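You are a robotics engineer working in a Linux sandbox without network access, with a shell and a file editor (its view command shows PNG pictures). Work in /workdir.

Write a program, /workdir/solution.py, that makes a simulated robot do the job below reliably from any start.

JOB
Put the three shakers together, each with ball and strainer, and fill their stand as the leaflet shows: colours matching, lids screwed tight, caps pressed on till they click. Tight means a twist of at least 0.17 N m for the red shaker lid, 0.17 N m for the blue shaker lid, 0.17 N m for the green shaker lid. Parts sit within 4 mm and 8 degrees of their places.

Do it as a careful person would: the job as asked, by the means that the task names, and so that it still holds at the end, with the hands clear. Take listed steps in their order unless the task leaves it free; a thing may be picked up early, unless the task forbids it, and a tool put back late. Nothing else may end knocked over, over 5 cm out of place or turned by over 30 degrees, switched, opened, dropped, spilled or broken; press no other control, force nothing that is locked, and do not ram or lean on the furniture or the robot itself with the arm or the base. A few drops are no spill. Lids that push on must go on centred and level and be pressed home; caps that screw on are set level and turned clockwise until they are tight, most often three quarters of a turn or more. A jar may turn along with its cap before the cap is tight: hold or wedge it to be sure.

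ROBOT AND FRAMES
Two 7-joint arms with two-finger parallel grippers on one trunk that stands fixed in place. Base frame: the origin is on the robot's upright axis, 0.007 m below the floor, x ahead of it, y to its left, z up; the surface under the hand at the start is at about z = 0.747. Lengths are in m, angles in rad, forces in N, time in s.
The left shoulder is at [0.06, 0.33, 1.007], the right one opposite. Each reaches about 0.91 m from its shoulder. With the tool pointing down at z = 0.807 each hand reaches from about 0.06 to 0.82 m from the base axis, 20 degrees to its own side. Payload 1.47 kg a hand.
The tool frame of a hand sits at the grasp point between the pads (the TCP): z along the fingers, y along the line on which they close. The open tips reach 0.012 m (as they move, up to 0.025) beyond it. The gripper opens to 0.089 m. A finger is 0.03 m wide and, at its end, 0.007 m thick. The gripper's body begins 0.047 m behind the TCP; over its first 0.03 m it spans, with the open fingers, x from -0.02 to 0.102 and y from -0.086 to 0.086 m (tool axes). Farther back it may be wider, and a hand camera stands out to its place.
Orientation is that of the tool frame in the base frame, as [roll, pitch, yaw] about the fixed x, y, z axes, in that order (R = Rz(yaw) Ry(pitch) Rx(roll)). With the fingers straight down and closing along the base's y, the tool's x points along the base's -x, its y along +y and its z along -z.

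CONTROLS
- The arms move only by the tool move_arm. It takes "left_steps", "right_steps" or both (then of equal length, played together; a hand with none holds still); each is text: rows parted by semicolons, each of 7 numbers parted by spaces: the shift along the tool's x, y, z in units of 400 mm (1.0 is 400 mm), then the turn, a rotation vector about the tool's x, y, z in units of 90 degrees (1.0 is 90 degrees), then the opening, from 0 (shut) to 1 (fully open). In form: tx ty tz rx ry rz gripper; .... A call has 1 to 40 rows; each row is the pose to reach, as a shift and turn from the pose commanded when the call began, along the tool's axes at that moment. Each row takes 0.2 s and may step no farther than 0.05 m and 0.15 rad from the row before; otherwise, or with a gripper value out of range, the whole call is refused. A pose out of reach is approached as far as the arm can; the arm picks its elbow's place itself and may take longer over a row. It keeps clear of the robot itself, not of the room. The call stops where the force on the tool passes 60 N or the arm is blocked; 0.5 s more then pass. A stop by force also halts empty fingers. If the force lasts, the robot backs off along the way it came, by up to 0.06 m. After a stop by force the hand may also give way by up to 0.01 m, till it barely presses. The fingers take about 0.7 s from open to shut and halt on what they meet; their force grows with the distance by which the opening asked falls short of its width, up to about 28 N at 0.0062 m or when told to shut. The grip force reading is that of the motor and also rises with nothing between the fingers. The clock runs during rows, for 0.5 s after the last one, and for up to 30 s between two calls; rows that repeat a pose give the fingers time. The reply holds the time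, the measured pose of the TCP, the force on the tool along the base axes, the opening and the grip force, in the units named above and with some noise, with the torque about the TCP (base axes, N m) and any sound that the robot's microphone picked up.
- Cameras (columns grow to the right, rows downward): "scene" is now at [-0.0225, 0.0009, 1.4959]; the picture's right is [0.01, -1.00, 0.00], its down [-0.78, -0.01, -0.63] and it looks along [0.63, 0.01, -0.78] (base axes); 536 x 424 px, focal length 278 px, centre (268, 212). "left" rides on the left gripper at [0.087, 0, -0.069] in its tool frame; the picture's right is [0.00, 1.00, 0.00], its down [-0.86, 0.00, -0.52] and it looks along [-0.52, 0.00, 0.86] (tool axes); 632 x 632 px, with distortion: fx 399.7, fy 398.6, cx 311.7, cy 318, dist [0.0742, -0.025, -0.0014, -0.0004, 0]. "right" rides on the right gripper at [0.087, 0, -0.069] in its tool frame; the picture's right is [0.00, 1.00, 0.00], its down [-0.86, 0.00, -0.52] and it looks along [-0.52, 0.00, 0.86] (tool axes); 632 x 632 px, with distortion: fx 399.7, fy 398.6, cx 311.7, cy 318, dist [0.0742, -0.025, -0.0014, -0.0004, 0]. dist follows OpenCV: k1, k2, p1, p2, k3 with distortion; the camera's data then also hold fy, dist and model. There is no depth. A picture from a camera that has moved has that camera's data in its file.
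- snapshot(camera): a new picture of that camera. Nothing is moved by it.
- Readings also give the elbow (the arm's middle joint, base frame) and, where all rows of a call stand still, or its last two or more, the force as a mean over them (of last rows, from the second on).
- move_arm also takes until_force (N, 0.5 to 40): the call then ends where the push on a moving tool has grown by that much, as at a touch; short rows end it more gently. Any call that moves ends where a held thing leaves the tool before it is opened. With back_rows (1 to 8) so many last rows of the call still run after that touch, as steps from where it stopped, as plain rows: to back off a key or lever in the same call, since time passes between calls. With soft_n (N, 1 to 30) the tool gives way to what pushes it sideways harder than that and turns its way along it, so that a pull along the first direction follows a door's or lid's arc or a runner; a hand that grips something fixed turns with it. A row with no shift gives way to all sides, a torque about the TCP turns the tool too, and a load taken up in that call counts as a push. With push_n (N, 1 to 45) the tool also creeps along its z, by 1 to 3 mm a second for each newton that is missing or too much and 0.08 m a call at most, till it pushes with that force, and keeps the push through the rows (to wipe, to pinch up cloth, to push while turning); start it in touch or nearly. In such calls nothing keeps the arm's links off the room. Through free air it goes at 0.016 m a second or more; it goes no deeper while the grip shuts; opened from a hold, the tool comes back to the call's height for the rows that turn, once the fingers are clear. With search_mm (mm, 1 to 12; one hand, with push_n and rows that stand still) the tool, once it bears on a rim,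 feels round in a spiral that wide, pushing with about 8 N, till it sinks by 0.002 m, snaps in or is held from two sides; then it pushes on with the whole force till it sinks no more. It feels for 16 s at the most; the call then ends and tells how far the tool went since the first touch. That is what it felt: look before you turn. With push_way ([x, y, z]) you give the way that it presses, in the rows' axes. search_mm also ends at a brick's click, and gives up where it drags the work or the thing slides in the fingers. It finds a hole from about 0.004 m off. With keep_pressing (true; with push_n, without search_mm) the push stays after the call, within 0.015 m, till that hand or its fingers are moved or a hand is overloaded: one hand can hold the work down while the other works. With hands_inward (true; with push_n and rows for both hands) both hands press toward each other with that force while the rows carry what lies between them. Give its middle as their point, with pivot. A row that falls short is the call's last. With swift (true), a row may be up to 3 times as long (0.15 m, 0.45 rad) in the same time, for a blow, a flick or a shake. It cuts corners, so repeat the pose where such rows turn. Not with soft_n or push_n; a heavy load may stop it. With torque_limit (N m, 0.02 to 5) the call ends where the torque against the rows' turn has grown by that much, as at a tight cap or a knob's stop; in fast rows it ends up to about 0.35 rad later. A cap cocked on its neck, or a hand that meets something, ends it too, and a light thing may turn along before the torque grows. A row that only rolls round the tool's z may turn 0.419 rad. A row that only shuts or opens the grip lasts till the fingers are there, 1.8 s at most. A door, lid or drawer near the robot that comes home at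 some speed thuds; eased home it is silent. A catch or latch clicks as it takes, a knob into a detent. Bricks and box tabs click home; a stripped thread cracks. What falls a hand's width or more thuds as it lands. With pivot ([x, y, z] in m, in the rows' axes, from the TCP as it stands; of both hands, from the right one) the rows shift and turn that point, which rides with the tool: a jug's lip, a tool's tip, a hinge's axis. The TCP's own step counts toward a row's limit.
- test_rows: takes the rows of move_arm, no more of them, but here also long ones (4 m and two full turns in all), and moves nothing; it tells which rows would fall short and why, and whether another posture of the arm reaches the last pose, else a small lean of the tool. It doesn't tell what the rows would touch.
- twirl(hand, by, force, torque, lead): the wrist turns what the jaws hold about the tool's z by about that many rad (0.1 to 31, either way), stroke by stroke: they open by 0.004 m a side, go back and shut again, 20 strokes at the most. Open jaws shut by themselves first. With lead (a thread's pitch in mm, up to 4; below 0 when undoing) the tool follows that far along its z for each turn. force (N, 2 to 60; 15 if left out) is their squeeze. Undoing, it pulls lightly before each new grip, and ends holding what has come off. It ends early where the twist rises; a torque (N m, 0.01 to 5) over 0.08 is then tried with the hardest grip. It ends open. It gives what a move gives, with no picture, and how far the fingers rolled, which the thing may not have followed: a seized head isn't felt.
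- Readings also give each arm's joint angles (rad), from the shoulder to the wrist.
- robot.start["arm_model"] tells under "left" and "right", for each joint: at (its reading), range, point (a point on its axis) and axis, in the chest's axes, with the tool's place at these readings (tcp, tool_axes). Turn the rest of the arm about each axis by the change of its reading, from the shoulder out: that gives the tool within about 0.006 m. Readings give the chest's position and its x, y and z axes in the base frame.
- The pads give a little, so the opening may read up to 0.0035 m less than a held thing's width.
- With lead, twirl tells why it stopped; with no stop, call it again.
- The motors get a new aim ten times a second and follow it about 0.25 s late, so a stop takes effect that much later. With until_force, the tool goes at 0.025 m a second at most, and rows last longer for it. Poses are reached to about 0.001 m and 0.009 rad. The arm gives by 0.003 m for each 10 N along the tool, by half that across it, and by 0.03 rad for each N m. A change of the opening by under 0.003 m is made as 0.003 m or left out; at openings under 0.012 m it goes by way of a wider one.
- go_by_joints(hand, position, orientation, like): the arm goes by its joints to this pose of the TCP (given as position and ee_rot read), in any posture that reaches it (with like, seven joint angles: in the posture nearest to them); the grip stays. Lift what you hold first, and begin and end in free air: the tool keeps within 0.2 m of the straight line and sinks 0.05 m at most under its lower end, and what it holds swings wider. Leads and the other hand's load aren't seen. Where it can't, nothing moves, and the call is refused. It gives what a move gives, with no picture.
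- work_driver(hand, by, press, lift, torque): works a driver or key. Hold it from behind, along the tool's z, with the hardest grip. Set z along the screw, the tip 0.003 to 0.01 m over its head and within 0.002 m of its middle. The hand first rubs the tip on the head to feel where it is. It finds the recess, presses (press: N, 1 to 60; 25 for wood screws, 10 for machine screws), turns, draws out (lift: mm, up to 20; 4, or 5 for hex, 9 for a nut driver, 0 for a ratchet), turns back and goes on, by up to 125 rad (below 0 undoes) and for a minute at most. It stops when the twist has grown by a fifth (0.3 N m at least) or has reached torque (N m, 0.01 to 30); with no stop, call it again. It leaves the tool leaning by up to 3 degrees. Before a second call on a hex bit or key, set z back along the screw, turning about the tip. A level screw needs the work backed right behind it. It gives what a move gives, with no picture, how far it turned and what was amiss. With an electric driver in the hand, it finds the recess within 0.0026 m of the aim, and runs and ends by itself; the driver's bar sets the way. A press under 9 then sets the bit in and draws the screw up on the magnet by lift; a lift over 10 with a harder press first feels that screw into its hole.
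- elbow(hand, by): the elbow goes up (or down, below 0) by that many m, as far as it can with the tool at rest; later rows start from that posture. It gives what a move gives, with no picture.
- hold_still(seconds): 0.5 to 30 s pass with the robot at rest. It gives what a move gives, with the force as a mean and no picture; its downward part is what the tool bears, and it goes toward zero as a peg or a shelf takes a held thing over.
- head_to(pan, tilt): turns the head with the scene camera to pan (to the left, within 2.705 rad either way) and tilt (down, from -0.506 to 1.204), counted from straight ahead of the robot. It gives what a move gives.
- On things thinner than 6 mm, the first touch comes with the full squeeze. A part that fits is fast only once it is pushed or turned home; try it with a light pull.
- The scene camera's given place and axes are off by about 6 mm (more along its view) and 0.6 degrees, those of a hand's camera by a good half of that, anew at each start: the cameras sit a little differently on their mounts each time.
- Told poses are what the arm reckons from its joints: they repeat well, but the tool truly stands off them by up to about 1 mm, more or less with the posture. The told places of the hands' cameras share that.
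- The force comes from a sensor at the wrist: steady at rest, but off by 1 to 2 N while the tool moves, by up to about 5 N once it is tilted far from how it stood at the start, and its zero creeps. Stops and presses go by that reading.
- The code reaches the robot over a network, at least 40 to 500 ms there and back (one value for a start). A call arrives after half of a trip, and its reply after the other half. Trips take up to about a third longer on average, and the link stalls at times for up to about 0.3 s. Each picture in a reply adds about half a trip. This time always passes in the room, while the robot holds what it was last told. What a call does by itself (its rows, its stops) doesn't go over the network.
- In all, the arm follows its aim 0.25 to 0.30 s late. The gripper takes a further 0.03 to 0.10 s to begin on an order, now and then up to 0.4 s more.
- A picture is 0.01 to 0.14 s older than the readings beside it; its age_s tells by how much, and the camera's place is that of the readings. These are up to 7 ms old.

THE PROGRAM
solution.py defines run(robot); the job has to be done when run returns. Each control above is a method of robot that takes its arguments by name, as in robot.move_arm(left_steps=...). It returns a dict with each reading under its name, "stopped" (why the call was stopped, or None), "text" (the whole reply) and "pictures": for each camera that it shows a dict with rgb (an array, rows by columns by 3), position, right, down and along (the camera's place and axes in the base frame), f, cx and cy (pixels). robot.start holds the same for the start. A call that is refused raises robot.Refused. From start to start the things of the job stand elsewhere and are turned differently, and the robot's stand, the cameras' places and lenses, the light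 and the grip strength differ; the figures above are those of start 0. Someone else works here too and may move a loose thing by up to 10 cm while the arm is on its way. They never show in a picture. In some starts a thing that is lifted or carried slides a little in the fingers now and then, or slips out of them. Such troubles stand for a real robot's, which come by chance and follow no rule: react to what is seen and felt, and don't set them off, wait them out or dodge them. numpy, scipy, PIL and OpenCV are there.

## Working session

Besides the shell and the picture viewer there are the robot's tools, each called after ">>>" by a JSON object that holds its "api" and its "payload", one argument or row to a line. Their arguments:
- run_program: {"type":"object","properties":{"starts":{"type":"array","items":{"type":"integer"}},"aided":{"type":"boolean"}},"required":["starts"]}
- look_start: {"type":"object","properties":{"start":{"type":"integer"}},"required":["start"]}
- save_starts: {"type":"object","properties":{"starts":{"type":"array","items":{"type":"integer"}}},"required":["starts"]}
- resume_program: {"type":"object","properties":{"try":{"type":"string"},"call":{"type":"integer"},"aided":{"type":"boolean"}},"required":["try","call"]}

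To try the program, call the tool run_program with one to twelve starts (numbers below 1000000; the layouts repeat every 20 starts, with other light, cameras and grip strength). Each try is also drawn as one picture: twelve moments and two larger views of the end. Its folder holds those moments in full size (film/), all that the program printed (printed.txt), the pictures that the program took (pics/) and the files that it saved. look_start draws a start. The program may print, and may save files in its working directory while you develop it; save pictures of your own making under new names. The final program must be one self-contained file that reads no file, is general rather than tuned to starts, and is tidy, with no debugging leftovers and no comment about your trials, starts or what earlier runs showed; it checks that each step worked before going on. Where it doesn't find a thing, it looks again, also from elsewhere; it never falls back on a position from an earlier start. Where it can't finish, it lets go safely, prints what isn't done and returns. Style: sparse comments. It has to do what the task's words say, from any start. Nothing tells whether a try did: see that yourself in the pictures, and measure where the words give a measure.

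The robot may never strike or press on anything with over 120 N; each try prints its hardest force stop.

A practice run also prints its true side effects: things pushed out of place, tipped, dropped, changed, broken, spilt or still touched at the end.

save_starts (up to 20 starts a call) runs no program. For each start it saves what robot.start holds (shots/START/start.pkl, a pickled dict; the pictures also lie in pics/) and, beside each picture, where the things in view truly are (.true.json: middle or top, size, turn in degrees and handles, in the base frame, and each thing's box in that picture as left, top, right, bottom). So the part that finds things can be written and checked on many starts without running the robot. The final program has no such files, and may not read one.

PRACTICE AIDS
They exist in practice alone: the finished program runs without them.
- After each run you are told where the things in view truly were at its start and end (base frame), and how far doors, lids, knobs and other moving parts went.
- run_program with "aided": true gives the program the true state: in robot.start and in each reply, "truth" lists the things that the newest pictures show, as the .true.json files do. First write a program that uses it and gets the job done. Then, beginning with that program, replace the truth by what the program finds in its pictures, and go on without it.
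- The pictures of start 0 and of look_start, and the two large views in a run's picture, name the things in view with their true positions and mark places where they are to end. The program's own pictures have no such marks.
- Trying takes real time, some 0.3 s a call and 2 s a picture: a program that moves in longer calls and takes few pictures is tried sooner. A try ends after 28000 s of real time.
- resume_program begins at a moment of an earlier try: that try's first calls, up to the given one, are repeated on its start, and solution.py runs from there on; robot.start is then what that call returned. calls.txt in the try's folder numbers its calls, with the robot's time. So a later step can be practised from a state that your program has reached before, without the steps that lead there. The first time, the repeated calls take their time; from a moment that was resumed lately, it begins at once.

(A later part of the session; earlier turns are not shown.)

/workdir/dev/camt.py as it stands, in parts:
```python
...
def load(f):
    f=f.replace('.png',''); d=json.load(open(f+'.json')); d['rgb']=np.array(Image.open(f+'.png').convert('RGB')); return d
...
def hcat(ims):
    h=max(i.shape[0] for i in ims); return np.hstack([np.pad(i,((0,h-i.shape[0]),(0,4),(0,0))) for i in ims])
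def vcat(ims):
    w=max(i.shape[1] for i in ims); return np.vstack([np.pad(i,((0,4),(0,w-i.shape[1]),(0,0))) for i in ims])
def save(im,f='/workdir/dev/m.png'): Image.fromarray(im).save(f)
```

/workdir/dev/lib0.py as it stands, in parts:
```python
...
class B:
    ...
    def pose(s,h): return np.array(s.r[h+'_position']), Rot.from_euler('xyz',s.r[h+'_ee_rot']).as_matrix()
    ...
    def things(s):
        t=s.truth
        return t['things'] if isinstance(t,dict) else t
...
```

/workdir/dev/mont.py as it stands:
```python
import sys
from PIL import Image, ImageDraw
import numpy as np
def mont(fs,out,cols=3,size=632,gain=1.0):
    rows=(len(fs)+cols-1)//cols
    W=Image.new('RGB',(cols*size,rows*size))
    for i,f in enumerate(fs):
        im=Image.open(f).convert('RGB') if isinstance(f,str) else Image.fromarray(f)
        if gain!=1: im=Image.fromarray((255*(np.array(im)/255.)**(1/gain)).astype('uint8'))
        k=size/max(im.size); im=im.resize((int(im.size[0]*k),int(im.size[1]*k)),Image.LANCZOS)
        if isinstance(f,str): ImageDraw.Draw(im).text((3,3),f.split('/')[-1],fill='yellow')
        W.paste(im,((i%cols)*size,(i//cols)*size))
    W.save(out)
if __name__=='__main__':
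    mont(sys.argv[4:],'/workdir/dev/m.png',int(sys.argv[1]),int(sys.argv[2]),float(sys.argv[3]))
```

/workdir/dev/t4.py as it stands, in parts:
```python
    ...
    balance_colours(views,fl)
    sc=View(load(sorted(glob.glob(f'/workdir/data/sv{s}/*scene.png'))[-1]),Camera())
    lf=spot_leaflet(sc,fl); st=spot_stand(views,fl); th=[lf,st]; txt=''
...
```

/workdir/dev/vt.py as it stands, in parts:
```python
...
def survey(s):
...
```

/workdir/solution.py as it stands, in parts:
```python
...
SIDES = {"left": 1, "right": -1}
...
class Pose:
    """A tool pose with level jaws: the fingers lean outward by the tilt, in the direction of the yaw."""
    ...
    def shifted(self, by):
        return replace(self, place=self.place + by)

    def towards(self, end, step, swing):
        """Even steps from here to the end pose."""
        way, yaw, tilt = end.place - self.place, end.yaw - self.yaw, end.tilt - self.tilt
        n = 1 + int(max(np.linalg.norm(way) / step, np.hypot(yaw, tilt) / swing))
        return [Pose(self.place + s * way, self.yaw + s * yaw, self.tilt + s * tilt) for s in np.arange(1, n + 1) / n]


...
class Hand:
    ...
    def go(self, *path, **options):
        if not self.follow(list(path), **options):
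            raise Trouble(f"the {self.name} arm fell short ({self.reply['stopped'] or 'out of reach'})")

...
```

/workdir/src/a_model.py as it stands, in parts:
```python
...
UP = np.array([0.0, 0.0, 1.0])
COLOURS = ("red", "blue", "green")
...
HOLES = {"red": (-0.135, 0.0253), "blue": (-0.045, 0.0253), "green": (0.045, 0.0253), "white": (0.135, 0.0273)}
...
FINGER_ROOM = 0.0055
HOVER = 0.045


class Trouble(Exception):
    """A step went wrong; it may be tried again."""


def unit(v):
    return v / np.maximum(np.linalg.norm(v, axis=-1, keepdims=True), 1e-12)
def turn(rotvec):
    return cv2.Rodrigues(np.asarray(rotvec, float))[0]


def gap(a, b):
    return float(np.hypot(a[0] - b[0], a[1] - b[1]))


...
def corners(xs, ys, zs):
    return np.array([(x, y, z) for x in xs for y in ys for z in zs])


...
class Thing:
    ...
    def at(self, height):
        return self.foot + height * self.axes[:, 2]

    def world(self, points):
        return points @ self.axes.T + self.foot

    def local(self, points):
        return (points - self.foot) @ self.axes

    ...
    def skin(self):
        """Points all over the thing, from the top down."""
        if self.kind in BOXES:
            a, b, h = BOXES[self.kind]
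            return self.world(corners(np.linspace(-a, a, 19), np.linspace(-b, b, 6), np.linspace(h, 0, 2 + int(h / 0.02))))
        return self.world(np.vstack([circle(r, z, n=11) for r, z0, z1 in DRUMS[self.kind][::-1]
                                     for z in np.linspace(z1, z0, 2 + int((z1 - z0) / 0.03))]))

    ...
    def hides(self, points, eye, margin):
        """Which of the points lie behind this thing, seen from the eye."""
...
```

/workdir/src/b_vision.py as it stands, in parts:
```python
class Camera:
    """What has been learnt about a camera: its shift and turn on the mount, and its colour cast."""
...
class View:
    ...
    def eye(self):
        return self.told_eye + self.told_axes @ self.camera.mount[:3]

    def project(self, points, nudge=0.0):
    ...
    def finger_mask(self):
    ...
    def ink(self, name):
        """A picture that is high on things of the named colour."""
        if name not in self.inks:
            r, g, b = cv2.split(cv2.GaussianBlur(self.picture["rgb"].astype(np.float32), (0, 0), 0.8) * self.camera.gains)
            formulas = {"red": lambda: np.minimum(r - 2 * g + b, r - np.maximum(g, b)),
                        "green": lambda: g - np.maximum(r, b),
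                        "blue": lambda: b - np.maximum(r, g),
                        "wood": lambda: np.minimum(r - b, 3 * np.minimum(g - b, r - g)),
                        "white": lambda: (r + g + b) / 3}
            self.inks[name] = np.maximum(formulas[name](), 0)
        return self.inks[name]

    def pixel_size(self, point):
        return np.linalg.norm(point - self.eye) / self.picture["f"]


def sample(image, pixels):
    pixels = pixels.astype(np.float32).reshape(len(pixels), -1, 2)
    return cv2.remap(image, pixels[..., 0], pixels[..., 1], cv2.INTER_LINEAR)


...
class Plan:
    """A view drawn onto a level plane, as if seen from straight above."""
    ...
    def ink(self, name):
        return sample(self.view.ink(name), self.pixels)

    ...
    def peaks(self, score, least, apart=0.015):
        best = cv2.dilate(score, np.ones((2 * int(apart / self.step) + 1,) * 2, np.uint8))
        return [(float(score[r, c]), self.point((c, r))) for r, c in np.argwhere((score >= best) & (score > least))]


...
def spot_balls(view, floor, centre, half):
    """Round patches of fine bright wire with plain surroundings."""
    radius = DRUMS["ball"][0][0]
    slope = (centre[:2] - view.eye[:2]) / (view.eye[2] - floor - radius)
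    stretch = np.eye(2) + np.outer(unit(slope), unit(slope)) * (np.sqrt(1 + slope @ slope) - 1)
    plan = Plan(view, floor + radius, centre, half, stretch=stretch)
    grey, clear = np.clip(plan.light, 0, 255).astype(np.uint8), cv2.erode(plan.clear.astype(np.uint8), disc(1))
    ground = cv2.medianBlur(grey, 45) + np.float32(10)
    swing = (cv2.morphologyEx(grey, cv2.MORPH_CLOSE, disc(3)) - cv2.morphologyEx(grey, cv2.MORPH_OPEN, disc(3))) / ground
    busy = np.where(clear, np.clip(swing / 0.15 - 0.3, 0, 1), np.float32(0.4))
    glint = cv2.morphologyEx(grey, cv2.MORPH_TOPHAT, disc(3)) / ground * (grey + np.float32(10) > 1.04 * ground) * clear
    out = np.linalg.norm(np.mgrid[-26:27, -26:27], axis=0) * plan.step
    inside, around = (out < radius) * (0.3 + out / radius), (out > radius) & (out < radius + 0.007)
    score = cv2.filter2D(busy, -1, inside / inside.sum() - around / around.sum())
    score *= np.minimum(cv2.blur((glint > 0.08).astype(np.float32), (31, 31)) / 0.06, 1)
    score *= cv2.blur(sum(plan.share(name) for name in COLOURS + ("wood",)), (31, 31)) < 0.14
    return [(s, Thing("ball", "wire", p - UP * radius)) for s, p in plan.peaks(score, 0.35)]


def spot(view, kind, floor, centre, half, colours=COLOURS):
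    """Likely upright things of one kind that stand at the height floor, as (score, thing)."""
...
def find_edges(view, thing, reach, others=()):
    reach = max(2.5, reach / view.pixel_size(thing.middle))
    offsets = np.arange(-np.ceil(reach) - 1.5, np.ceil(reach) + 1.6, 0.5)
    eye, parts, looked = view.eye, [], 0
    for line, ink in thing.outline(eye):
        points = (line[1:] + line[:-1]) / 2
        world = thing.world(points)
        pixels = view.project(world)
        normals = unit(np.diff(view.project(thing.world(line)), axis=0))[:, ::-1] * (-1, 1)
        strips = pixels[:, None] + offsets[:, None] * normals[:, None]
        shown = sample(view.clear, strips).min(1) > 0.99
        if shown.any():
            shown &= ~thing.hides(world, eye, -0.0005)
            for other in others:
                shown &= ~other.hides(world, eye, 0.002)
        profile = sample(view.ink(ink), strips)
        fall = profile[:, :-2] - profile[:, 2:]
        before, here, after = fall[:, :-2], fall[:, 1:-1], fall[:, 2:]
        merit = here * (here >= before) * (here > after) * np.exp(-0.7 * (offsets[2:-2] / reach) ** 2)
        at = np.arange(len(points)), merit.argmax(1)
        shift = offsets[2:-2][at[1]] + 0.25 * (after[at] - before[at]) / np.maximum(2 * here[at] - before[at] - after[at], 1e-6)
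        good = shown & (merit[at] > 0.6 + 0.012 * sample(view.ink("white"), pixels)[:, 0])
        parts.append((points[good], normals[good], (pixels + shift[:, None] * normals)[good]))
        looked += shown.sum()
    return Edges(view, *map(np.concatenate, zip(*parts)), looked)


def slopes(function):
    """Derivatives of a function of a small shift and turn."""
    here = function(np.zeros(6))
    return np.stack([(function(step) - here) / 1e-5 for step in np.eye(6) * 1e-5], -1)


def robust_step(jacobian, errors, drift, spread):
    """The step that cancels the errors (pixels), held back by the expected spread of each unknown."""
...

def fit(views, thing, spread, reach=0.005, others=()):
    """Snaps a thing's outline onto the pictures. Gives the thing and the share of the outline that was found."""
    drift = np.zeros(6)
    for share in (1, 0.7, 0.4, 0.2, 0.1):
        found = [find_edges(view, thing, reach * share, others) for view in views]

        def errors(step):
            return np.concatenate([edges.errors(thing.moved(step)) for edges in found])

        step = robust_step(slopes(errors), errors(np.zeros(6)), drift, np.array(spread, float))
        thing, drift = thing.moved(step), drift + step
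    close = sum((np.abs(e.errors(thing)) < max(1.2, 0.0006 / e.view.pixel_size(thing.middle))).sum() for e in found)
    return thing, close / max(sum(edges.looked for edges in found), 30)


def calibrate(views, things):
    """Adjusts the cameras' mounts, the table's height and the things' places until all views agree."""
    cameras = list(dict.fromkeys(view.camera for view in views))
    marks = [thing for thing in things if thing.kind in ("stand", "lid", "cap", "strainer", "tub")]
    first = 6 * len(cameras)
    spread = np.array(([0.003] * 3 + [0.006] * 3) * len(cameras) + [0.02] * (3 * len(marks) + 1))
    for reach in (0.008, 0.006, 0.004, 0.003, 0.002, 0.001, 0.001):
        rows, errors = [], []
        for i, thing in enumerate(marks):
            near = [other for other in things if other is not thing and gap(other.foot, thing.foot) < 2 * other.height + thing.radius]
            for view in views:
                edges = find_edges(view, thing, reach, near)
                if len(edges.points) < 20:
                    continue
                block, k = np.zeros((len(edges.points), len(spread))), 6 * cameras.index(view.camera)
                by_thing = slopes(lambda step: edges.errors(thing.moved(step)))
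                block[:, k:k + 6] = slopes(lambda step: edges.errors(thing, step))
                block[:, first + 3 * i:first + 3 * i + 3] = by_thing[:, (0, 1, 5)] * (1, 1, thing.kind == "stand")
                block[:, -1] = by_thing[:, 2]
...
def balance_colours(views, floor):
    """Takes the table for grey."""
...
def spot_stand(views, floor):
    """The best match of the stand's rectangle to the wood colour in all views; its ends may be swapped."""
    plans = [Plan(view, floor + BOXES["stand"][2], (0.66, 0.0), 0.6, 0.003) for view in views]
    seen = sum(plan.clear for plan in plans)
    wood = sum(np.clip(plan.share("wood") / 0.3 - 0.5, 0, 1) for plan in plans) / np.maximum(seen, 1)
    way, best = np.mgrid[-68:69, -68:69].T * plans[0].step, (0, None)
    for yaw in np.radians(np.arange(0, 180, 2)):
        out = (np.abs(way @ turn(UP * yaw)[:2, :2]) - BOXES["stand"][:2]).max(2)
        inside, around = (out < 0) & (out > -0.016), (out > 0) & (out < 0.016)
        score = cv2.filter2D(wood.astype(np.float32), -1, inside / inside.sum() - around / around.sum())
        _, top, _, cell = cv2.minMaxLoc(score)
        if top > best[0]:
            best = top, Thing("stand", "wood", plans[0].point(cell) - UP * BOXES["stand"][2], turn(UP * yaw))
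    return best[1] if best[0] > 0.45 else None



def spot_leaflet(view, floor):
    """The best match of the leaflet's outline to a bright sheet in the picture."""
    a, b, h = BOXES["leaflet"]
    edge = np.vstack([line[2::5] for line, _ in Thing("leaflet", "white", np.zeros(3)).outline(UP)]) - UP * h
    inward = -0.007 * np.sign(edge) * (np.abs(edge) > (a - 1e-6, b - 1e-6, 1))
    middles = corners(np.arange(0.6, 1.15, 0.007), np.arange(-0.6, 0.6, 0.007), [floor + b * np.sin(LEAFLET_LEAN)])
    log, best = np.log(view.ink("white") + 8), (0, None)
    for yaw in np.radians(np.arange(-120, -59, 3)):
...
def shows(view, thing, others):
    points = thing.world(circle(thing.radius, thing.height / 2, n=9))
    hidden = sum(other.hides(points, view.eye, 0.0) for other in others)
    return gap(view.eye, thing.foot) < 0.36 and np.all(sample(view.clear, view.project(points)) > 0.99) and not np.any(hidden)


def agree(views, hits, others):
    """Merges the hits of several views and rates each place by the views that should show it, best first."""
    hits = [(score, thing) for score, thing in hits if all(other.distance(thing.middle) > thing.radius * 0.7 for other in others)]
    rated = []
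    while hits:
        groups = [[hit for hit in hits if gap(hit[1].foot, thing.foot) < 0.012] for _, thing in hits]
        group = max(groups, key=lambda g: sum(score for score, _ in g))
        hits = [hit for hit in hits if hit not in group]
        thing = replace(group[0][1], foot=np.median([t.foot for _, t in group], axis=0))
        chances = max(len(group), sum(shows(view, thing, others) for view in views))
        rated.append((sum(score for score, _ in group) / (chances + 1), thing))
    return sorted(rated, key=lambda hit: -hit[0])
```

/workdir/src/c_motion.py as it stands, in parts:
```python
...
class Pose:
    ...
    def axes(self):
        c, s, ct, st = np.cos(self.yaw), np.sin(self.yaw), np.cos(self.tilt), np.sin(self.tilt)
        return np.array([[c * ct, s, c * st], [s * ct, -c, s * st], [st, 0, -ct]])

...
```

```bash
cd /workdir && python3 - <<'EOF'
b=open('/workdir/src/b_vision.py').read()
b=b.replace('''    score *= cv2.blur(sum(plan.share(name) for name in COLOURS + ("wood",)), (31, 31)) < 0.14
''','''    score *= cv2.medianBlur(np.uint8(plan.share("tint") < 0.2), 41)
''')
b=b.replace('''                        "white": lambda''','''                        "tint": lambda: np.ptp([r, g, b], axis=0),
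                        "white": lambda''')
b=b.replace('''in all views; its ends may be swapped."""''','''in all views."""''')
b=b.replace('''turn(UP * yaw))
    return best[1] if best[0] > 0.45 else None
''','''turn(UP * yaw))
    if best[0] < 0.45:
        return None

    def labels_seen(stand):
        side = [view for view in views if stand.local(view.eye)[1] < -0.1]
        return sum(sample(view.ink(colour), view.project(stand.world(corners([HOLES[colour][0]], [-0.045], (0.008, 0.016, 0.024))))).sum()
                   for view in side for colour in COLOURS)

    return max(best[1], replace(best[1], axes=best[1].axes * (-1, -1, 1)), key=labels_seen)

''')
i=b.index('def fit('); j=b.index('def calibrate')
b=b[:i]+'''def fit(views, thing, spread, reach=0.005, others=(), frame=np.eye(3)):
    """Snaps a thing's outline onto the pictures. Gives the thing and the share of the outline that was found."""
    if thing.kind == "ball":
        hits = [hit for view in views if gap(view.eye, thing.foot) < 0.36 for hit in spot_balls(view, thing.foot[2], thing.foot, 0.045)]
        rated = agree(views, [hit for hit in hits if gap(hit[1].foot, thing.foot) < 2 * reach], others)
        return rated[0][::-1] if rated else (thing, 0.0)
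    drift, basis = np.zeros(6), np.kron(np.eye(2), frame)
    for share in (1, 0.7, 0.4, 0.2, 0.1):
        found = [find_edges(view, thing, reach * share, others) for view in views]
        views = [edges.view for edges in found if edges.looked] or views[:1]

        def errors(step):
            moved = thing.moved(basis @ step)
            return np.concatenate([edges.errors(moved) for edges in found])

        step = robust_step(slopes(errors), errors(np.zeros(6)), drift, np.array(spread, float))
        thing, drift = thing.moved(basis @ step), drift + step
    close = sum((np.abs(e.errors(thing)) < max(1.2, 0.0006 / e.view.pixel_size(thing.middle))).sum() for e in found)
    return thing, close / max(sum(edges.looked for edges in found), 30)


'''+b[j:]
b=b.replace("> thing.radius * 0.7 for","> thing.radius * 0.85 for")
b=b.replace("rated.append((sum(score for score, _ in group) / (chances + 1), thing))","rated.append((sum(score for score, _ in group) / min(chances + 1, len(views)), thing))")
b=b.replace('''    eye, parts, looked = view.eye, [], 0
''','''    eye, parts, looked = view.eye, [], 0
    others = [other for other in others if other.hides(np.linspace(thing.foot, thing.at(thing.height), 5), eye, thing.radius).any()]
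''')
b=b.replace('''            near = [other for other in things if other is not thing and gap(other.foot, thing.foot) < 2 * other.height + thing.radius]
''','''            near = [other for other in things if other is not thing]
''')
open('/workdir/src/b_vision.py','w').write(b)
EOF
cat > src/d_table.py <<'EOF'

class Table:
    """The things on the table, each where it was last seen."""

    def __init__(self):
        self.floor = 0.745
        self.things = []
        self.area = None

    def get(self, kind, colour=None):
        return [thing for thing in self.things if thing.kind == kind and colour in (None, thing.colour)]

    def besides(self, *some):
        return [thing for thing in self.things if thing not in some]

    @property
    def stand(self):
        return self.get("stand")[0]

    def discover(self, views, overview):
        """Finds all things for the first time, and with them the table's height and the cameras' errors."""
        balance_colours(views, self.floor)
        self.things = [spot_leaflet(overview, self.floor), spot_stand(views, self.floor)]
        if None in self.things:
            raise Trouble("the stand or the leaflet is not to be seen")
        kit = [(kind, colour) for kind in ("cup", "lid", "cap") for colour in COLOURS] + [("tub", "white")] + [("strainer", "white")] * 3
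        self.search(views, [Thing(*part, None) for part in kit])
        if calibrate(views, self.things) > 0.8:
            raise Trouble("the views don't agree")
        self.floor = self.stand.foot[2]
        self.things[0] = fit(views + [overview], self.things[0], TURNING, 0.015, self.things[1:])[0]
        self.take_stock(views)
        self.search(views, [Thing("ball", "wire", None) for _ in COLOURS])
        feet = np.vstack([thing.foot for thing in self.things[1:]] + [self.stand.skin()])
        self.area = cv2.convexHull(feet[:, :2].astype(np.float32))

    def confirm(self, views, thing, reach=0.005):
        """Looks for a thing at its last place and, if it is there, notes the place anew."""
        seen, share = fit(views, thing, TURNING if thing.kind == "stand" else STANDING, reach, self.besides(thing))
        if share > SURE.get(thing.kind, 0.45):
            thing.foot, thing.axes = seen.foot, seen.axes
        LOG.append((thing, share, seen))  #DEV
        return thing.foot is seen.foot

    def take_stock(self, views):
        if not self.confirm(views, self.stand):
            seen = spot_stand(views, self.floor) or self.stand
            self.stand.foot, self.stand.axes = seen.foot, seen.axes
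            if not self.confirm(views, self.stand, 0.01):
                raise Trouble("the stand is not to be seen")
        self.search(views, [thing for thing in self.things[2:] if not self.confirm(views, thing, 0.008)])

    def search(self, views, missing):
        known, hits = self.besides(*missing), {}
        for thing in missing:
            family = "cup" if thing.kind in ("lid", "cap") else thing.kind
            if family not in hits:
                hits[family] = [hit for view in views for hit in spot(view, family, self.floor, view.eye, 0.36)]
            rated = agree(views, [hit for hit in hits[family] if str(hit[1]) == str(thing)], known)
            LOG.append((thing, [round(float(r), 2) for r, _ in rated[:2]], None))  #DEV
            if not rated or rated[0][0] < 0.36:
                raise Trouble(f"the {thing} is not to be seen")
            thing.foot, thing.axes = rated[0][1].foot, rated[0][1].axes
            known.append(thing)
            if thing not in self.things:
                self.things.append(thing)

EOF
python3 - <<'EOF'
a=open('/workdir/src/a_model.py').read()
a=a.replace('''HOVER = 0.045
''','''HOVER = 0.045

# How far a fit may shift and turn a thing, and the share of an outline that proves it.
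STANDING = (0.01, 0.01, 0, 0, 0, 0)
TURNING = (0.01, 0.01, 0, 0, 0, 0.1)
SURE = {"ball": 0.33}
LOG = []  #DEV
''')
open('/workdir/src/a_model.py','w').write(a)
EOF
cd dev; cat > t6.py <<'EOF'
from vt import *
import pickle
for s in map(int,sys.argv[1:]):
    t0=time.time(); views,truth,cams=survey(s); LOG.clear()
    sc=View(load(sorted(glob.glob(f'/workdir/data/sv{s}/*scene.png'))[-1]),Camera())
    T=Table()
    try: T.discover(views,sc)
    except Trouble as e: print('TROUBLE',e)
    pickle.dump(([(t.kind,t.colour,t.foot,t.axes) for t in T.things],T.floor,T.area),open(f'/workdir/data/sv{s}/table.pkl','wb'))
    err={}
    for t in T.things[1:]:
        tt=[x for x in truth if str(x)==str(t)]
        if tt: err[t.kind]=max(err.get(t.kind,0),round(1000*min(gap(x.foot,t.foot) for x in tt),1))
    ts=[x for x in truth if x.kind=='stand'][0]
    sh={}
    for t,q,_ in LOG:
        if _: sh[t.kind]=min(sh.get(t.kind,1),round(float(q),2))
    fake={k:round(float(max(fit(views,replace(T.get(k)[0],foot=T.get(k)[0].foot+(d,.02,0)),STANDING,.008,T.besides(T.get(k)[0]))[1] for d in(-.03,.02))),2) for k in sh}
    print(s,'%.0fs'%(time.time()-t0),'dz%.1f'%((T.floor-ts.foot[2])*1000),'dir%.0f'%(ts.axes[:,0]@T.stand.axes[:,0]),' '.join(f'{k}:{err[k]}/{sh.get(k)}/{fake.get(k)}' for k in err),LOG[-1][1])
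EOF
(OMP_NUM_THREADS=1 python3 t6.py 124 128 130 132 0 22 & OMP_NUM_THREADS=1 python3 t6.py 133 135 138 139 26 29; wait)
```

```text
124 22s dz0.9 dir1 stand:0.6/0.99/0.09 cup:0.7/0.86/0.1 lid:0.5/0.76/0.08 cap:0.7/0.87/0.02 tub:0.6/1/0.12 strainer:0.5/0.85/0.19 ball:3.5/None/None [0.41, 0.21]
128 21s dz-0.5 dir1 stand:0.5/1/0.06 cup:0.2/0.83/0.06 lid:0.8/0.79/0.1 cap:0.8/0.87/0.02 tub:0.7/0.99/0.08 strainer:0.6/0.9/0.19 ball:6.1/None/None [0.39, 0.18]
130 20s dz0.9 dir1 stand:0.9/1/0.12 cup:0.4/0.77/0.07 lid:1.2/0.8/0.07 cap:0.9/0.88/0.03 tub:0.5/1/0.12 strainer:1.1/0.84/0.16 ball:2.5/None/None [0.42, 0.3]
132 20s dz1.6 dir1 stand:0.6/1/0.11 cup:0.9/0.78/0.17 lid:0.7/0.81/0.08 cap:0.7/0.85/0.07 tub:0.7/0.93/0.09 strainer:0.6/0.87/0.15 ball:2.3/None/None [0.46, 0.33]
0 15s dz0.3 dir1 stand:0.9/1/0.11 cup:0.7/0.88/0.06 lid:1.3/0.67/0.07 cap:1.3/0.9/0.01 tub:0.6/1/0.09 strainer:1.1/0.86/0.16 ball:1.9/None/None [0.48, 0.27]
TROUBLE the ball is not to be seen
22 14s dz0.1 dir1 stand:0.4/1/0.11 cup:0.7/0.81/0.08 lid:0.7/0.67/0.09 cap:0.5/0.83/0.04 tub:1.0/0.99/0.09 strainer:0.9/0.9/0.15 ball:2.2/None/None [0.36, 0.23]
133 22s dz-0.1 dir1 stand:0.5/1/0.11 cup:0.7/0.77/0.11 lid:1.7/0.72/0.07 cap:1.1/0.8/0.06 tub:0.9/0.99/0.07 strainer:0.7/0.87/0.2 ball:2.6/None/None [0.41, 0.32]
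135 20s dz-0.5 dir1 stand:0.2/1/0.06 cup:0.9/0.81/0.12 lid:0.5/0.76/0.08 cap:0.6/0.88/0.06 tub:0.4/0.99/0.13 strainer:0.6/0.83/0.16 ball:3.0/None/None [0.42, 0.33]
138 20s dz1.5 dir1 stand:0.6/1/0.11 cup:1.3/0.78/0.08 lid:1.3/0.73/0.1 cap:1.0/0.89/0.02 tub:0.6/1/0.09 strainer:0.9/0.9/0.19 ball:1.6/None/None [0.45, 0.14]
TROUBLE the ball is not to be seen
139 19s dz0.8 dir1 stand:0.7/1/0.14 cup:0.6/0.63/0.12 lid:0.6/0.77/0.1 cap:1.0/0.85/0.07 tub:0.6/0.99/0.14 strainer:0.6/0.85/0.18 ball:1.4/None/None [0.35, 0.25]
26 18s dz-0.5 dir1 stand:0.5/1/0.13 cup:2.0/0.16/0.1 lid:0.9/0.75/0.08 cap:0.6/0.92/0.1 tub:0.4/0.98/0.07 strainer:1.1/0.85/0.18 ball:4.1/None/None [0.39, 0.27]
TROUBLE the ball is not to be seen
29 15s dz0.7 dir1 stand:0.7/1/0.1 cup:1.0/0.74/0.09 lid:1.2/0.78/0.05 cap:1.3/0.88/0.06 tub:0.6/0.97/0.08 strainer:1.0/0.89/0.16 ball:2.0/None/None [0.36, 0.28]
```

```bash
cd /workdir/dev; cat >> vt.py <<'EOF'
def calibrated(s):
    import pickle,os
    views,truth,cams=survey(s); f=f'/workdir/data/sv{s}/cams.pkl'
    balance_colours(views,.745)
    if not os.path.exists(f):
        calibrate(views,[replace(t) for t in truth]); pickle.dump({h:c.mount for h,c in cams.items()},open(f,'wb'))
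    for h,m in pickle.load(open(f,'rb')).items(): cams[h].mount=m
    for v in views: v.clear=v.finger_mask()
    return views,truth,cams
EOF
cat > t7.py <<'EOF'
from vt import *
import pickle
rows=[]
for s in map(int,sys.argv[1:]):
    views,truth,cams=calibrated(s); fl=truth[0].foot[2]
    known=[Thing(*t) for t in pickle.load(open(f'/workdir/data/sv{s}/table.pkl','rb'))[0] if t[0]!='ball']
    balls=[t for t in truth if t.kind=='ball']
    hits=[h for v in views for h in spot(v,'ball',fl,v.eye,.36)]
    txt=[];r=[]
    for q,t in agree(views,hits,known)[:6]:
        t2,q2=fit(views,t,STANDING,.006,known); e=min(gap(b.foot,t2.foot) for b in balls)
        txt.append('%s%.2f>%.2f'%('T%.1f:'%(e*1000) if e<.01 else 'F:',q,q2))
        for v in sorted([v for v in views if shows(v,t,known)],key=lambda v:gap(v.eye,t.foot))[:3]:
            im=sample(v.picture['rgb'],Plan(v,fl+.0172,t.foot,0.04,0.0008).pixels); cv2.putText(im,'%s%.2f'%('T' if e<.01 else 'F',fit([v],t,STANDING,.006)[1]),(0,10),0,.4,(255,255,0)); r.append(im)
    rows.append(hcat(r)); print(s,*txt)
save(vcat(rows),'m%s.png'%sys.argv[1])
EOF
sed -i 's/(out > radius) & (out < radius + 0.007)/(out > radius + 0.002) \& (out < radius + 0.009)/' ../src/b_vision.py
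(OMP_NUM_THREADS=1 python3 t7.py 124 128 130 132 22 & OMP_NUM_THREADS=1 python3 t7.py 133 135 138 139 29; wait);python3 -c "
from camt import *
save(vcat([np.array(Image.open(f)) for f in('m124.png','m133.png')]))"
```

```text
133 T1.7:0.57>0.58 T1.2:0.55>0.56 T1.1:0.46>0.46 F:0.32>0.29 F:0.31>0.21
135 T0.8:0.60>0.62 T1.3:0.56>0.59 T2.6:0.43>0.44 F:0.33>0.34 F:0.24>0.24 F:0.23>0.00
138 T1.2:0.53>0.54 T0.6:0.53>0.55 T0.4:0.49>0.51 F:0.18>0.00 F:0.14>0.11 F:0.14>0.13
139 T1.5:0.52>0.54 T2.5:0.39>0.40 T2.2:0.32>0.38
29 T1.7:0.67>0.66 T2.0:0.51>0.54 T4.3:0.39>0.39 F:0.30>0.31 F:0.26>0.26 F:0.18>0.18
124 T1.1:0.62>0.62 T1.1:0.47>0.51 T1.2:0.46>0.50 F:0.21>0.20 F:0.21>0.19 F:0.05>0.05
128 T1.4:0.57>0.58 T0.6:0.51>0.50 T1.0:0.43>0.46 F:0.19>0.17 F:0.16>0.15 F:0.14>0.14
130 T0.9:0.52>0.54 T2.5:0.52>0.51 T2.0:0.47>0.48 F:0.30>0.28 F:0.27>0.29 F:0.22>0.19
132 T0.5:0.62>0.63 T1.2:0.54>0.55 T1.2:0.52>0.53 F:0.33>0.31 F:0.33>0.30 F:0.18>0.00
22 T1.0:0.57>0.57 T0.8:0.45>0.44 T3.4:0.39>0.42 F:0.23>0.21 F:0.21>0.20 F:0.19>0.18
```

View /workdir/dev/m.png

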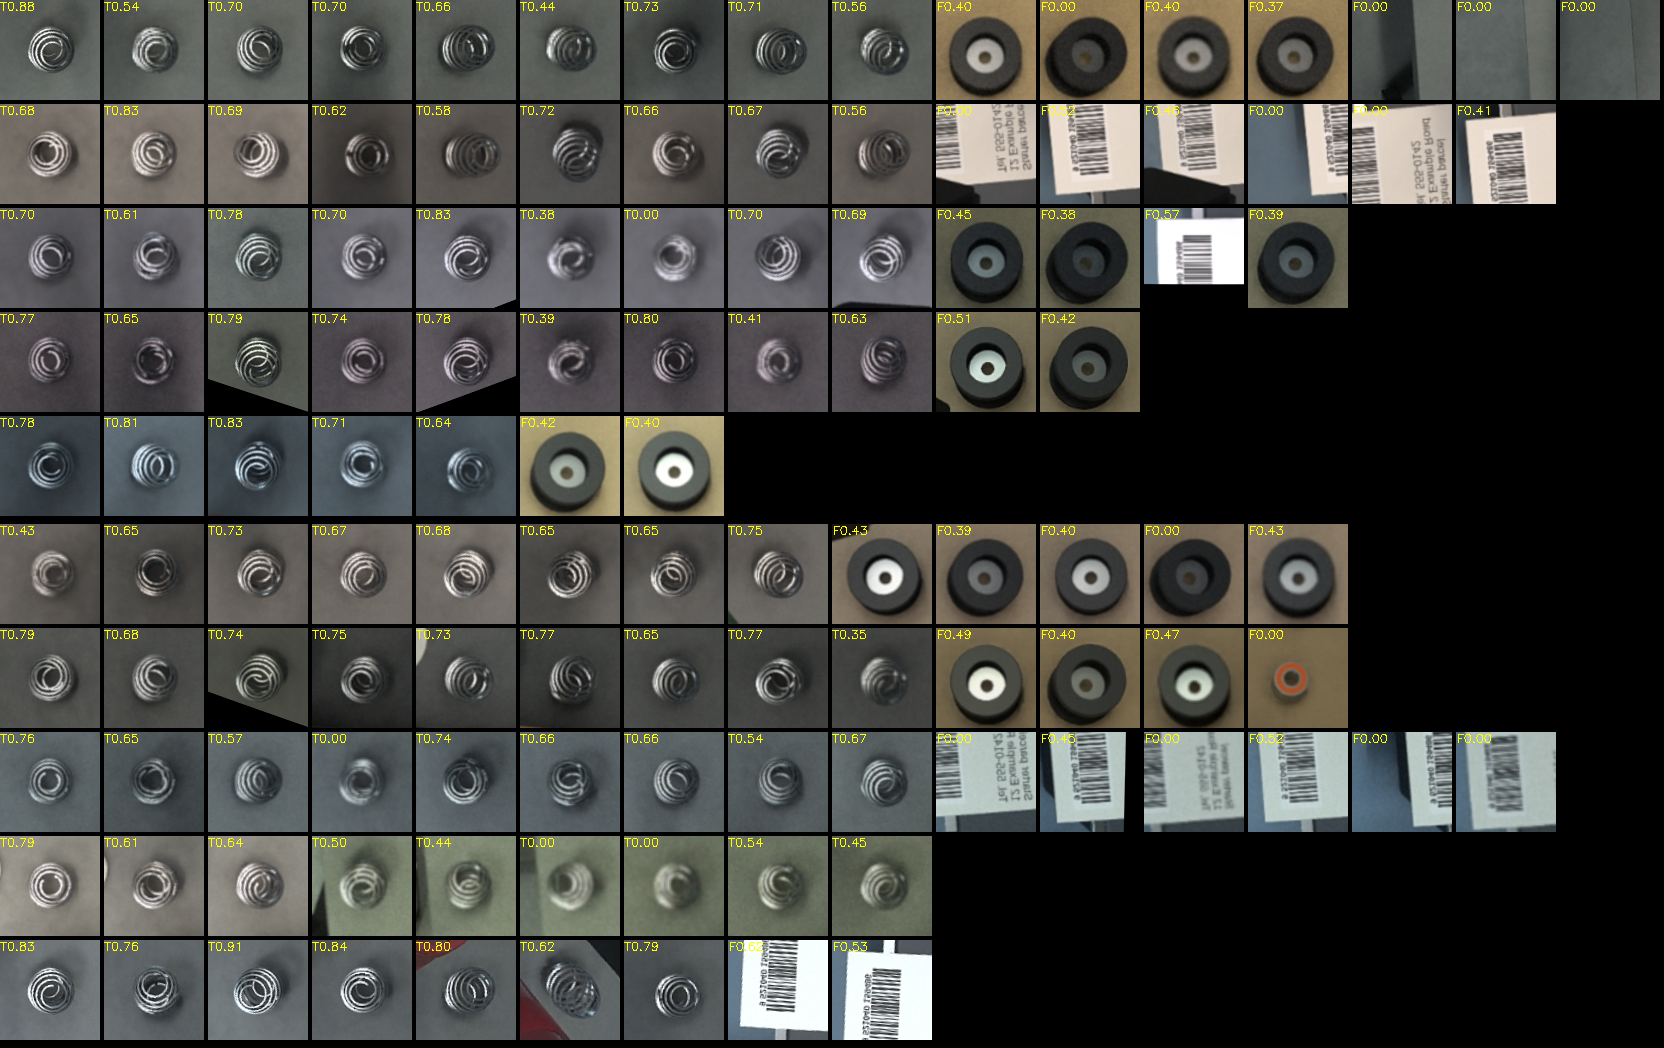

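```bash
cd /workdir/dev; python3 - <<'EOF'
b=open('/workdir/src/b_vision.py').read()
b=b.replace('''    score *= cv2.medianBlur(np.uint8(plan.share("tint") < 0.2), 41)
''','''    score *= (cv2.blur(np.float32(plan.share("tint") > 0.2), (101, 101)) < 0.45) & (ground < 1.55 * np.percentile(view.ink("white")[::4, ::4], 75))
''').replace("plan.peaks(score, 0.35)]","plan.peaks(score, 0.25)]").replace("thing.foot[2], thing.foot, 0.045)","thing.foot[2], thing.foot, 0.06)").replace("(glint > 0.08)","(glint > 0.06)").replace("swing / 0.15 - 0.3","swing / 0.13 - 0.35")
b=b.replace("Round patches of fine bright wire with plain surroundings","Round patches of fine bright wire with plain table around them")
open('/workdir/src/b_vision.py','w').write(b)
EOF
(OMP_NUM_THREADS=1 python3 t7.py 124 128 130 132 22 0 & OMP_NUM_THREADS=1 python3 t7.py 133 135 138 139 29 26; wait); cd ..; python3 dev/mont.py 7 285 1.2 data/geo5/*.png data/geo4/*left.png data/geo4/*right.png data/geo3/2[0-3]*.png data/geo3/25[02]*.png
```

```text
133 T1.7:0.58>0.60 T1.2:0.57>0.57 T0.4:0.43>0.48 F:0.22>0.10 F:0.17>0.00 F:0.15>0.00
135 T1.9:0.60>0.62 T1.0:0.58>0.60 T2.6:0.45>0.44 F:0.24>0.00 F:0.20>0.00 F:0.17>0.00
138 T1.2:0.53>0.54 T0.8:0.50>0.53 T0.6:0.49>0.51 F:0.18>0.00 F:0.07>0.00 F:0.06>0.00
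139 T1.3:0.54>0.55 T2.1:0.41>0.40 T2.5:0.41>0.42 F:0.15>0.13 F:0.09>0.00 F:0.08>0.00
29 T1.7:0.67>0.67 T1.4:0.52>0.56 T4.3:0.39>0.40 F:0.19>0.19 F:0.17>0.17 F:0.10>0.10
26 T0.3:0.60>0.64 T2.3:0.47>0.53 T2.9:0.45>0.50 F:0.22>0.00 F:0.18>0.00 F:0.18>0.00
124 T1.1:0.60>0.64 T1.1:0.49>0.53 T1.2:0.47>0.52 F:0.13>0.00 F:0.13>0.00 F:0.13>0.00
128 T1.2:0.52>0.53 T2.0:0.48>0.50 T1.1:0.47>0.51 F:0.15>0.00 F:0.13>0.14 F:0.07>0.00
130 T1.4:0.56>0.58 T2.2:0.53>0.53 T1.8:0.48>0.49 F:0.18>0.00 F:0.16>0.00 F:0.14>0.13
132 T0.5:0.63>0.64 T1.2:0.54>0.55 T1.6:0.51>0.54 F:0.15>0.23 F:0.13>0.13 F:0.09>0.09
22 T1.1:0.58>0.58 T0.8:0.46>0.45 T3.4:0.41>0.44 F:0.20>0.18 F:0.07>0.00 F:0.07>0.06
0 T0.7:0.62>0.64 T1.1:0.57>0.58 T1.0:0.53>0.55 F:0.17>0.16 F:0.05>0.00 F:0.04>0.05
```

View /workdir/dev/m.png

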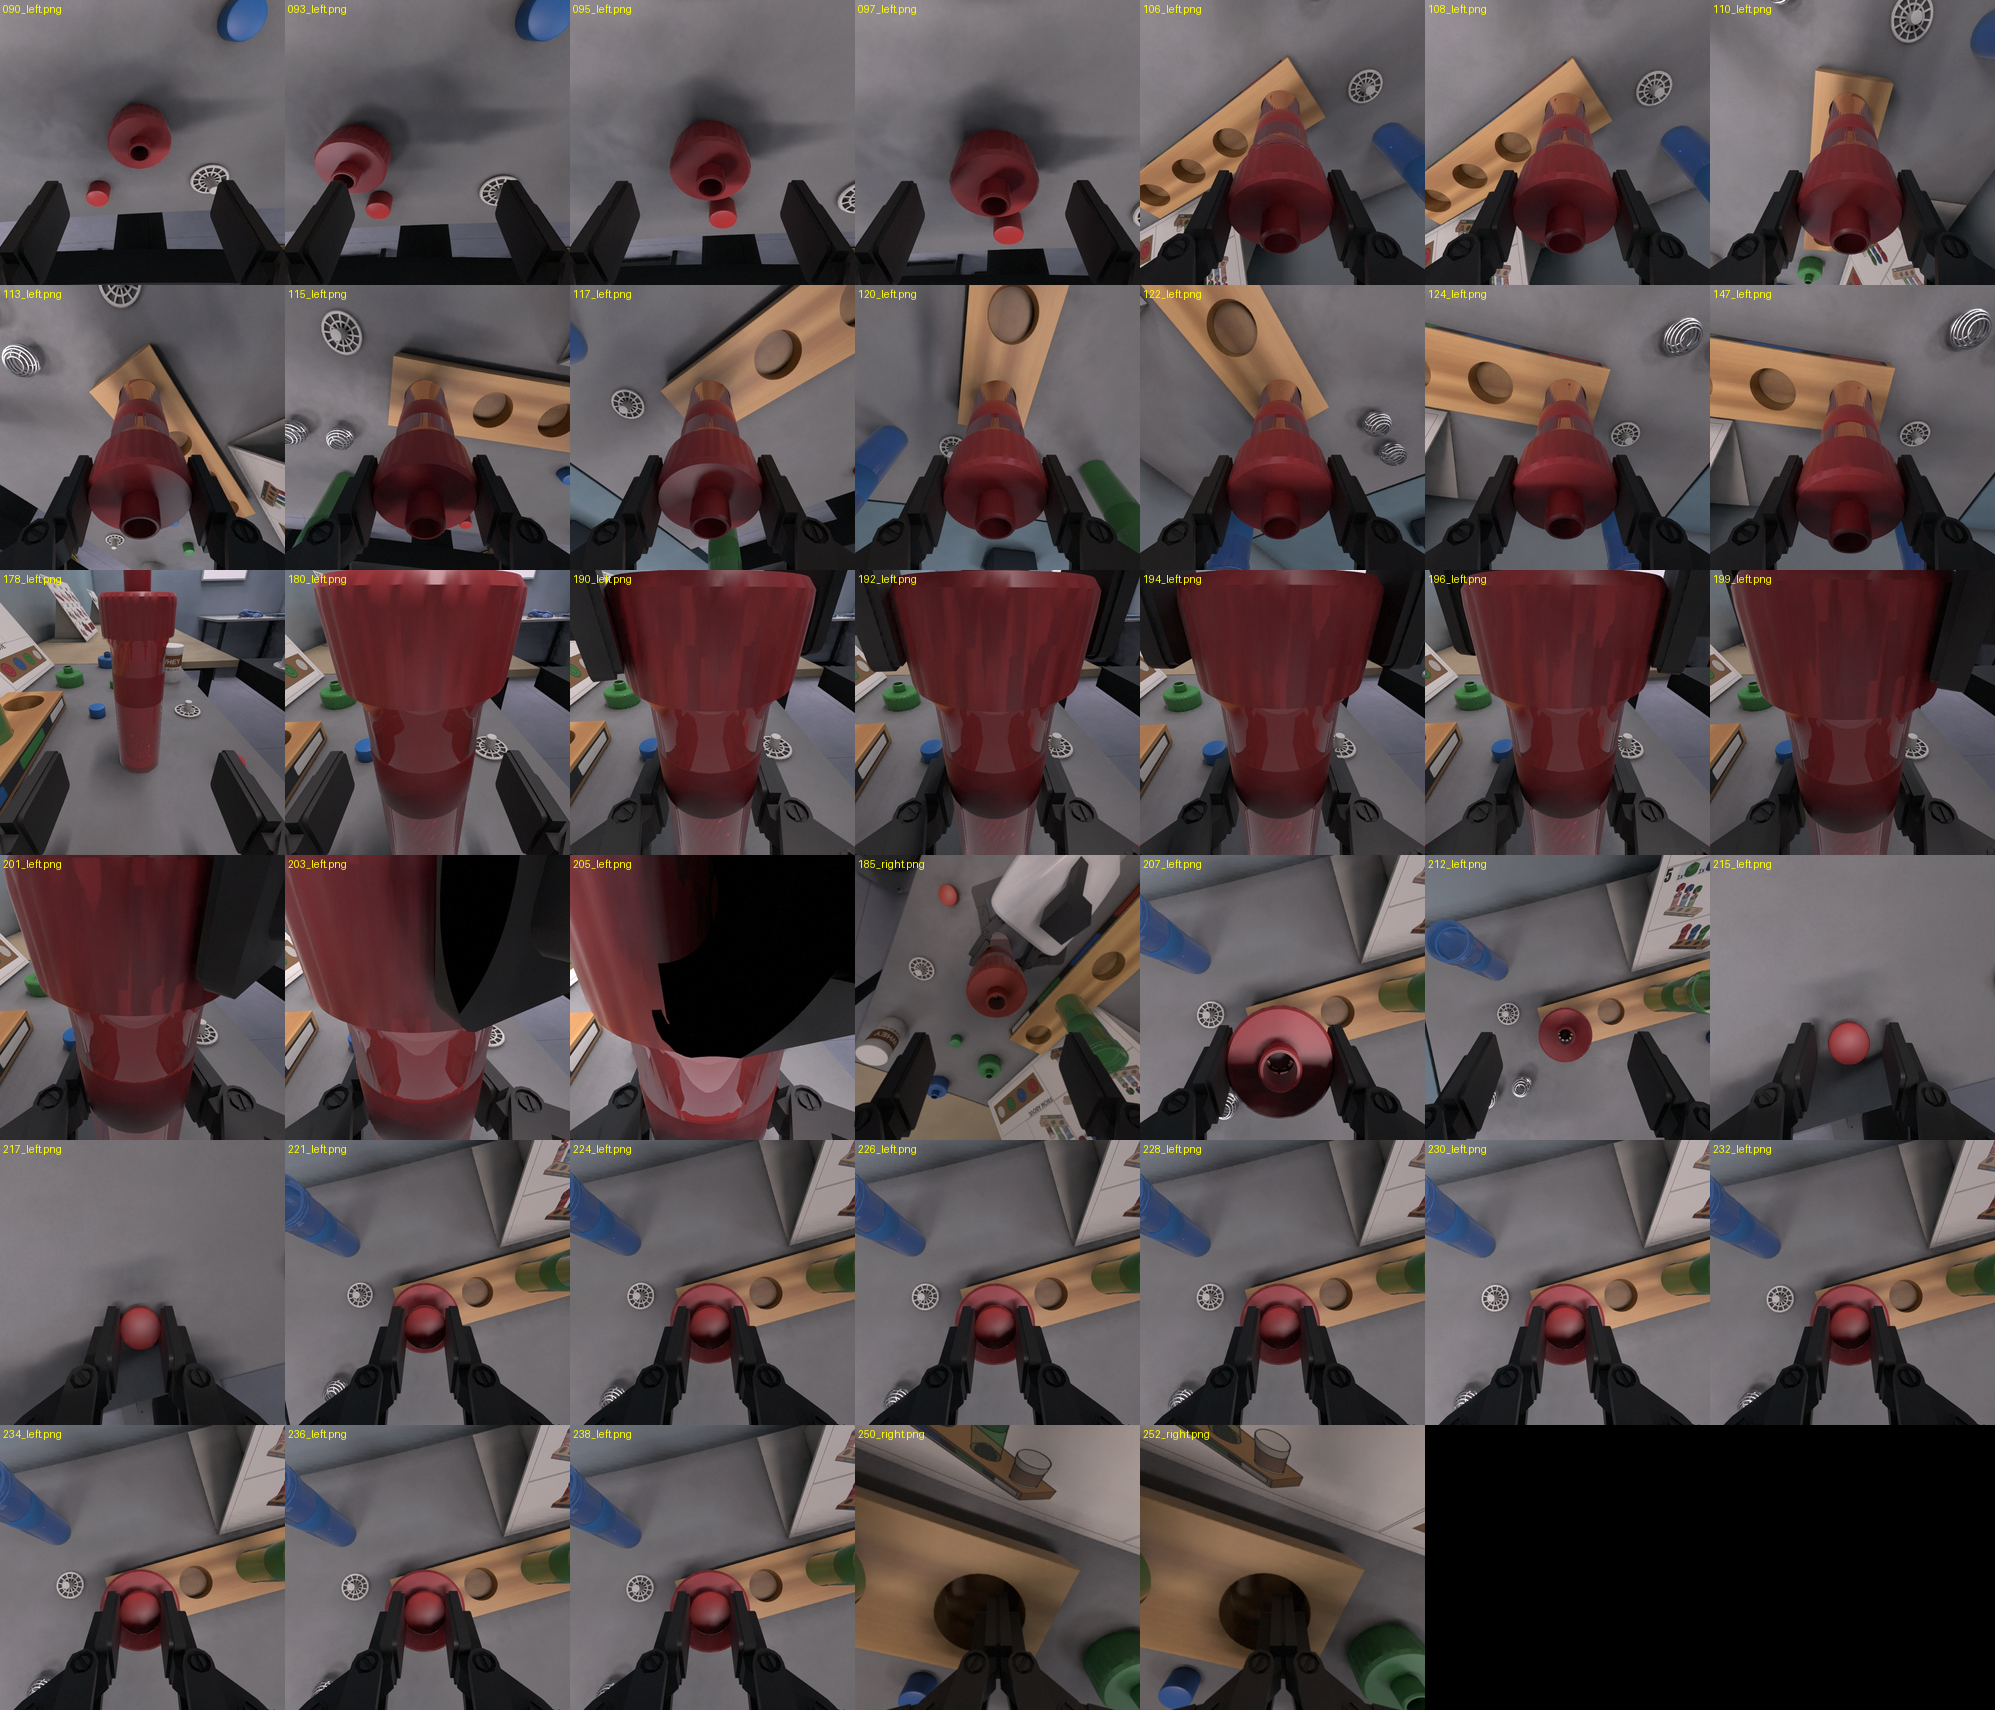

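```bash
cd /workdir && cat > dev/exp.py <<'EOF'

def run(robot):
    hands=[Hand(robot,h) for h in SIDES]
    for h in hands:
        up=replace(h.pose,place=np.array([*h.pose.place[:2],1.1])); h.go(up,up,replace(h.home,yaw=up.yaw/2),h.home)
    h=hands[0]; seen=[]
    def test(poses):
        place,axes=h.aim
        rows=[(*(p.place-place)@axes/0.4,*Rotation.from_matrix(axes.T@p.axes).as_rotvec()/(np.pi/2),1) for p in poses]
        r=robot.test_rows(left_steps=';'.join(' '.join('%.5f'%v for v in row) for row in rows))
        seen.append(r['text']); 
        if len(seen)==1: print(list(r))
        return r['text']
    for yaw in (-0.4,-0.8,-1.2,-1.57,-2.0):
        for x in (0.36,0.44,0.52,0.6):
            for y in (-0.12,0.04,0.2):
                p=Pose(np.array([x,y,0.825]),yaw,np.pi/2)
                t=test(h.pose.towards(p.shifted(UP*.275),.15,.4)+[p.shifted(UP*.1),p])
                open('map.txt','a').write(f'{yaw} {x} {y} {t!r}\n')
EOF
cat src/*.py dev/exp.py > solution.py
```

```text
(no output)
```

>>> {"api": "run_program", "payload": {
  "starts": [0],
  "aided": true
}}

```text
start 0: the program ran to its end; ended at 19 s after 64 calls; force stops 0; side effects: none; picture: runs/014_start0/film.png
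truly, at the start (base frame, m): shaker stand middle [0.689, 0.073, 0.763], turned -86.0 degrees; red shaker cup middle [0.552, 0.211, 0.825], turned -177.0 degrees; whisk ball middle [0.418, 0.064, 0.764], turned -177.0 degrees; strainer middle [0.722, 0.318, 0.758], turned -22.0 degrees; blue shaker cup middle [0.818, 0.325, 0.825], turned -105.0 degrees; whisk ball middle [0.575, 0.378, 0.764], turned -67.0 degrees; strainer middle [0.532, 0.041, 0.758], turned 55.0 degrees; green shaker cup middle [0.473, 0.303, 0.825], turned 118.0 degrees; whisk ball middle [0.582, 0.312, 0.764], turned -44.0 degrees; strainer middle [0.435, -0.085, 0.758], turned 115.0 degrees; whey tub middle [0.444, -0.249, 0.789], turned 81.0 degrees; red shaker lid middle [0.713, -0.326, 0.768], turned -92.0 degrees; red spout cap middle [0.614, -0.29, 0.756], turned 102.0 degrees; blue shaker lid middle [0.618, -0.374, 0.768], turned -117.0 degrees; blue spout cap middle [0.593, -0.075, 0.756], turned 61.0 degrees; green shaker lid middle [0.686, -0.223, 0.768], turned -121.0 degrees
truly, at the end (base frame, m): shaker stand middle [0.689, 0.073, 0.763], turned -86.0 degrees; red shaker cup middle [0.552, 0.211, 0.825], turned -177.0 degrees; whisk ball middle [0.418, 0.064, 0.764], turned -177.0 degrees; strainer middle [0.722, 0.318, 0.758], turned -22.0 degrees; blue shaker cup middle [0.818, 0.325, 0.825], turned -105.0 degrees; whisk ball middle [0.575, 0.378, 0.764], turned -67.0 degrees; strainer middle [0.532, 0.041, 0.758], turned 55.0 degrees; green shaker cup middle [0.473, 0.303, 0.825], turned 118.0 degrees; whisk ball middle [0.582, 0.312, 0.764], turned -44.0 degrees; strainer middle [0.435, -0.085, 0.758], turned 115.0 degrees; whey tub middle [0.444, -0.249, 0.789],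 turned 81.0 degrees; red shaker lid middle [0.713, -0.326, 0.768], turned -92.0 degrees; red spout cap middle [0.614, -0.29, 0.756], turned 102.0 degrees; blue shaker lid middle [0.618, -0.374, 0.768], turned -117.0 degrees; blue spout cap middle [0.593, -0.075, 0.756], turned 61.0 degrees; green shaker lid middle [0.686, -0.223, 0.768], turned -121.0 degrees
['stopped', 'text', 'every row is in reach', 'truth', 'pictures']
```

```bash
cd /workdir && f=$(ls -d runs/*_start0 | tail -1)/map.txt; head -1 $f; cut -d' ' -f4- $f | cut -c1-60 | sort | uniq -c | sort -rn | head -5; grep -i "short" $f | cut -c1-260 | head -14
```

```text
-0.4 0.36 -0.12 'every row is in reach'
     56 'every row is in reach'
      2 "left hand would fall short: row 7 (row 7: the arm would mee
      1 'left hand would fall short: row 6, 7 (row 6: joint 6 at its
      1 'left hand would fall short: row 5, 6, 7 (row 5: joint 2, 4 
-0.4 0.36 0.2 'left hand would fall short: row 5, 6, 7 (row 5: joint 2, 4 at its end (1 is at the shoulder); short by 0.057 m and 0.297 rad; no clear posture reaches the last pose from here; it does with the tool turned by [0.0, 0.0, 0.524] rad about the base 
-0.4 0.44 0.2 "left hand would fall short: row 7 (row 7: the arm would meet the robot's body; short by 0.01 m and 0.0 rad; another posture of the arm reaches the last pose)"
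-0.8 0.36 0.04 'left hand would fall short: row 6, 7 (row 6: joint 6 at its end (1 is at the shoulder); short by 0.084 m and 0.0 rad; another posture of the arm reaches the last pose)'
-0.8 0.36 0.2 "left hand would fall short: row 7 (row 7: the arm would meet the robot's body; short by 0.033 m and 0.0 rad; no clear posture reaches the last pose from here; it does with the tool turned by [-0.14, -0.122, -0.192] rad about the base axes)"
```

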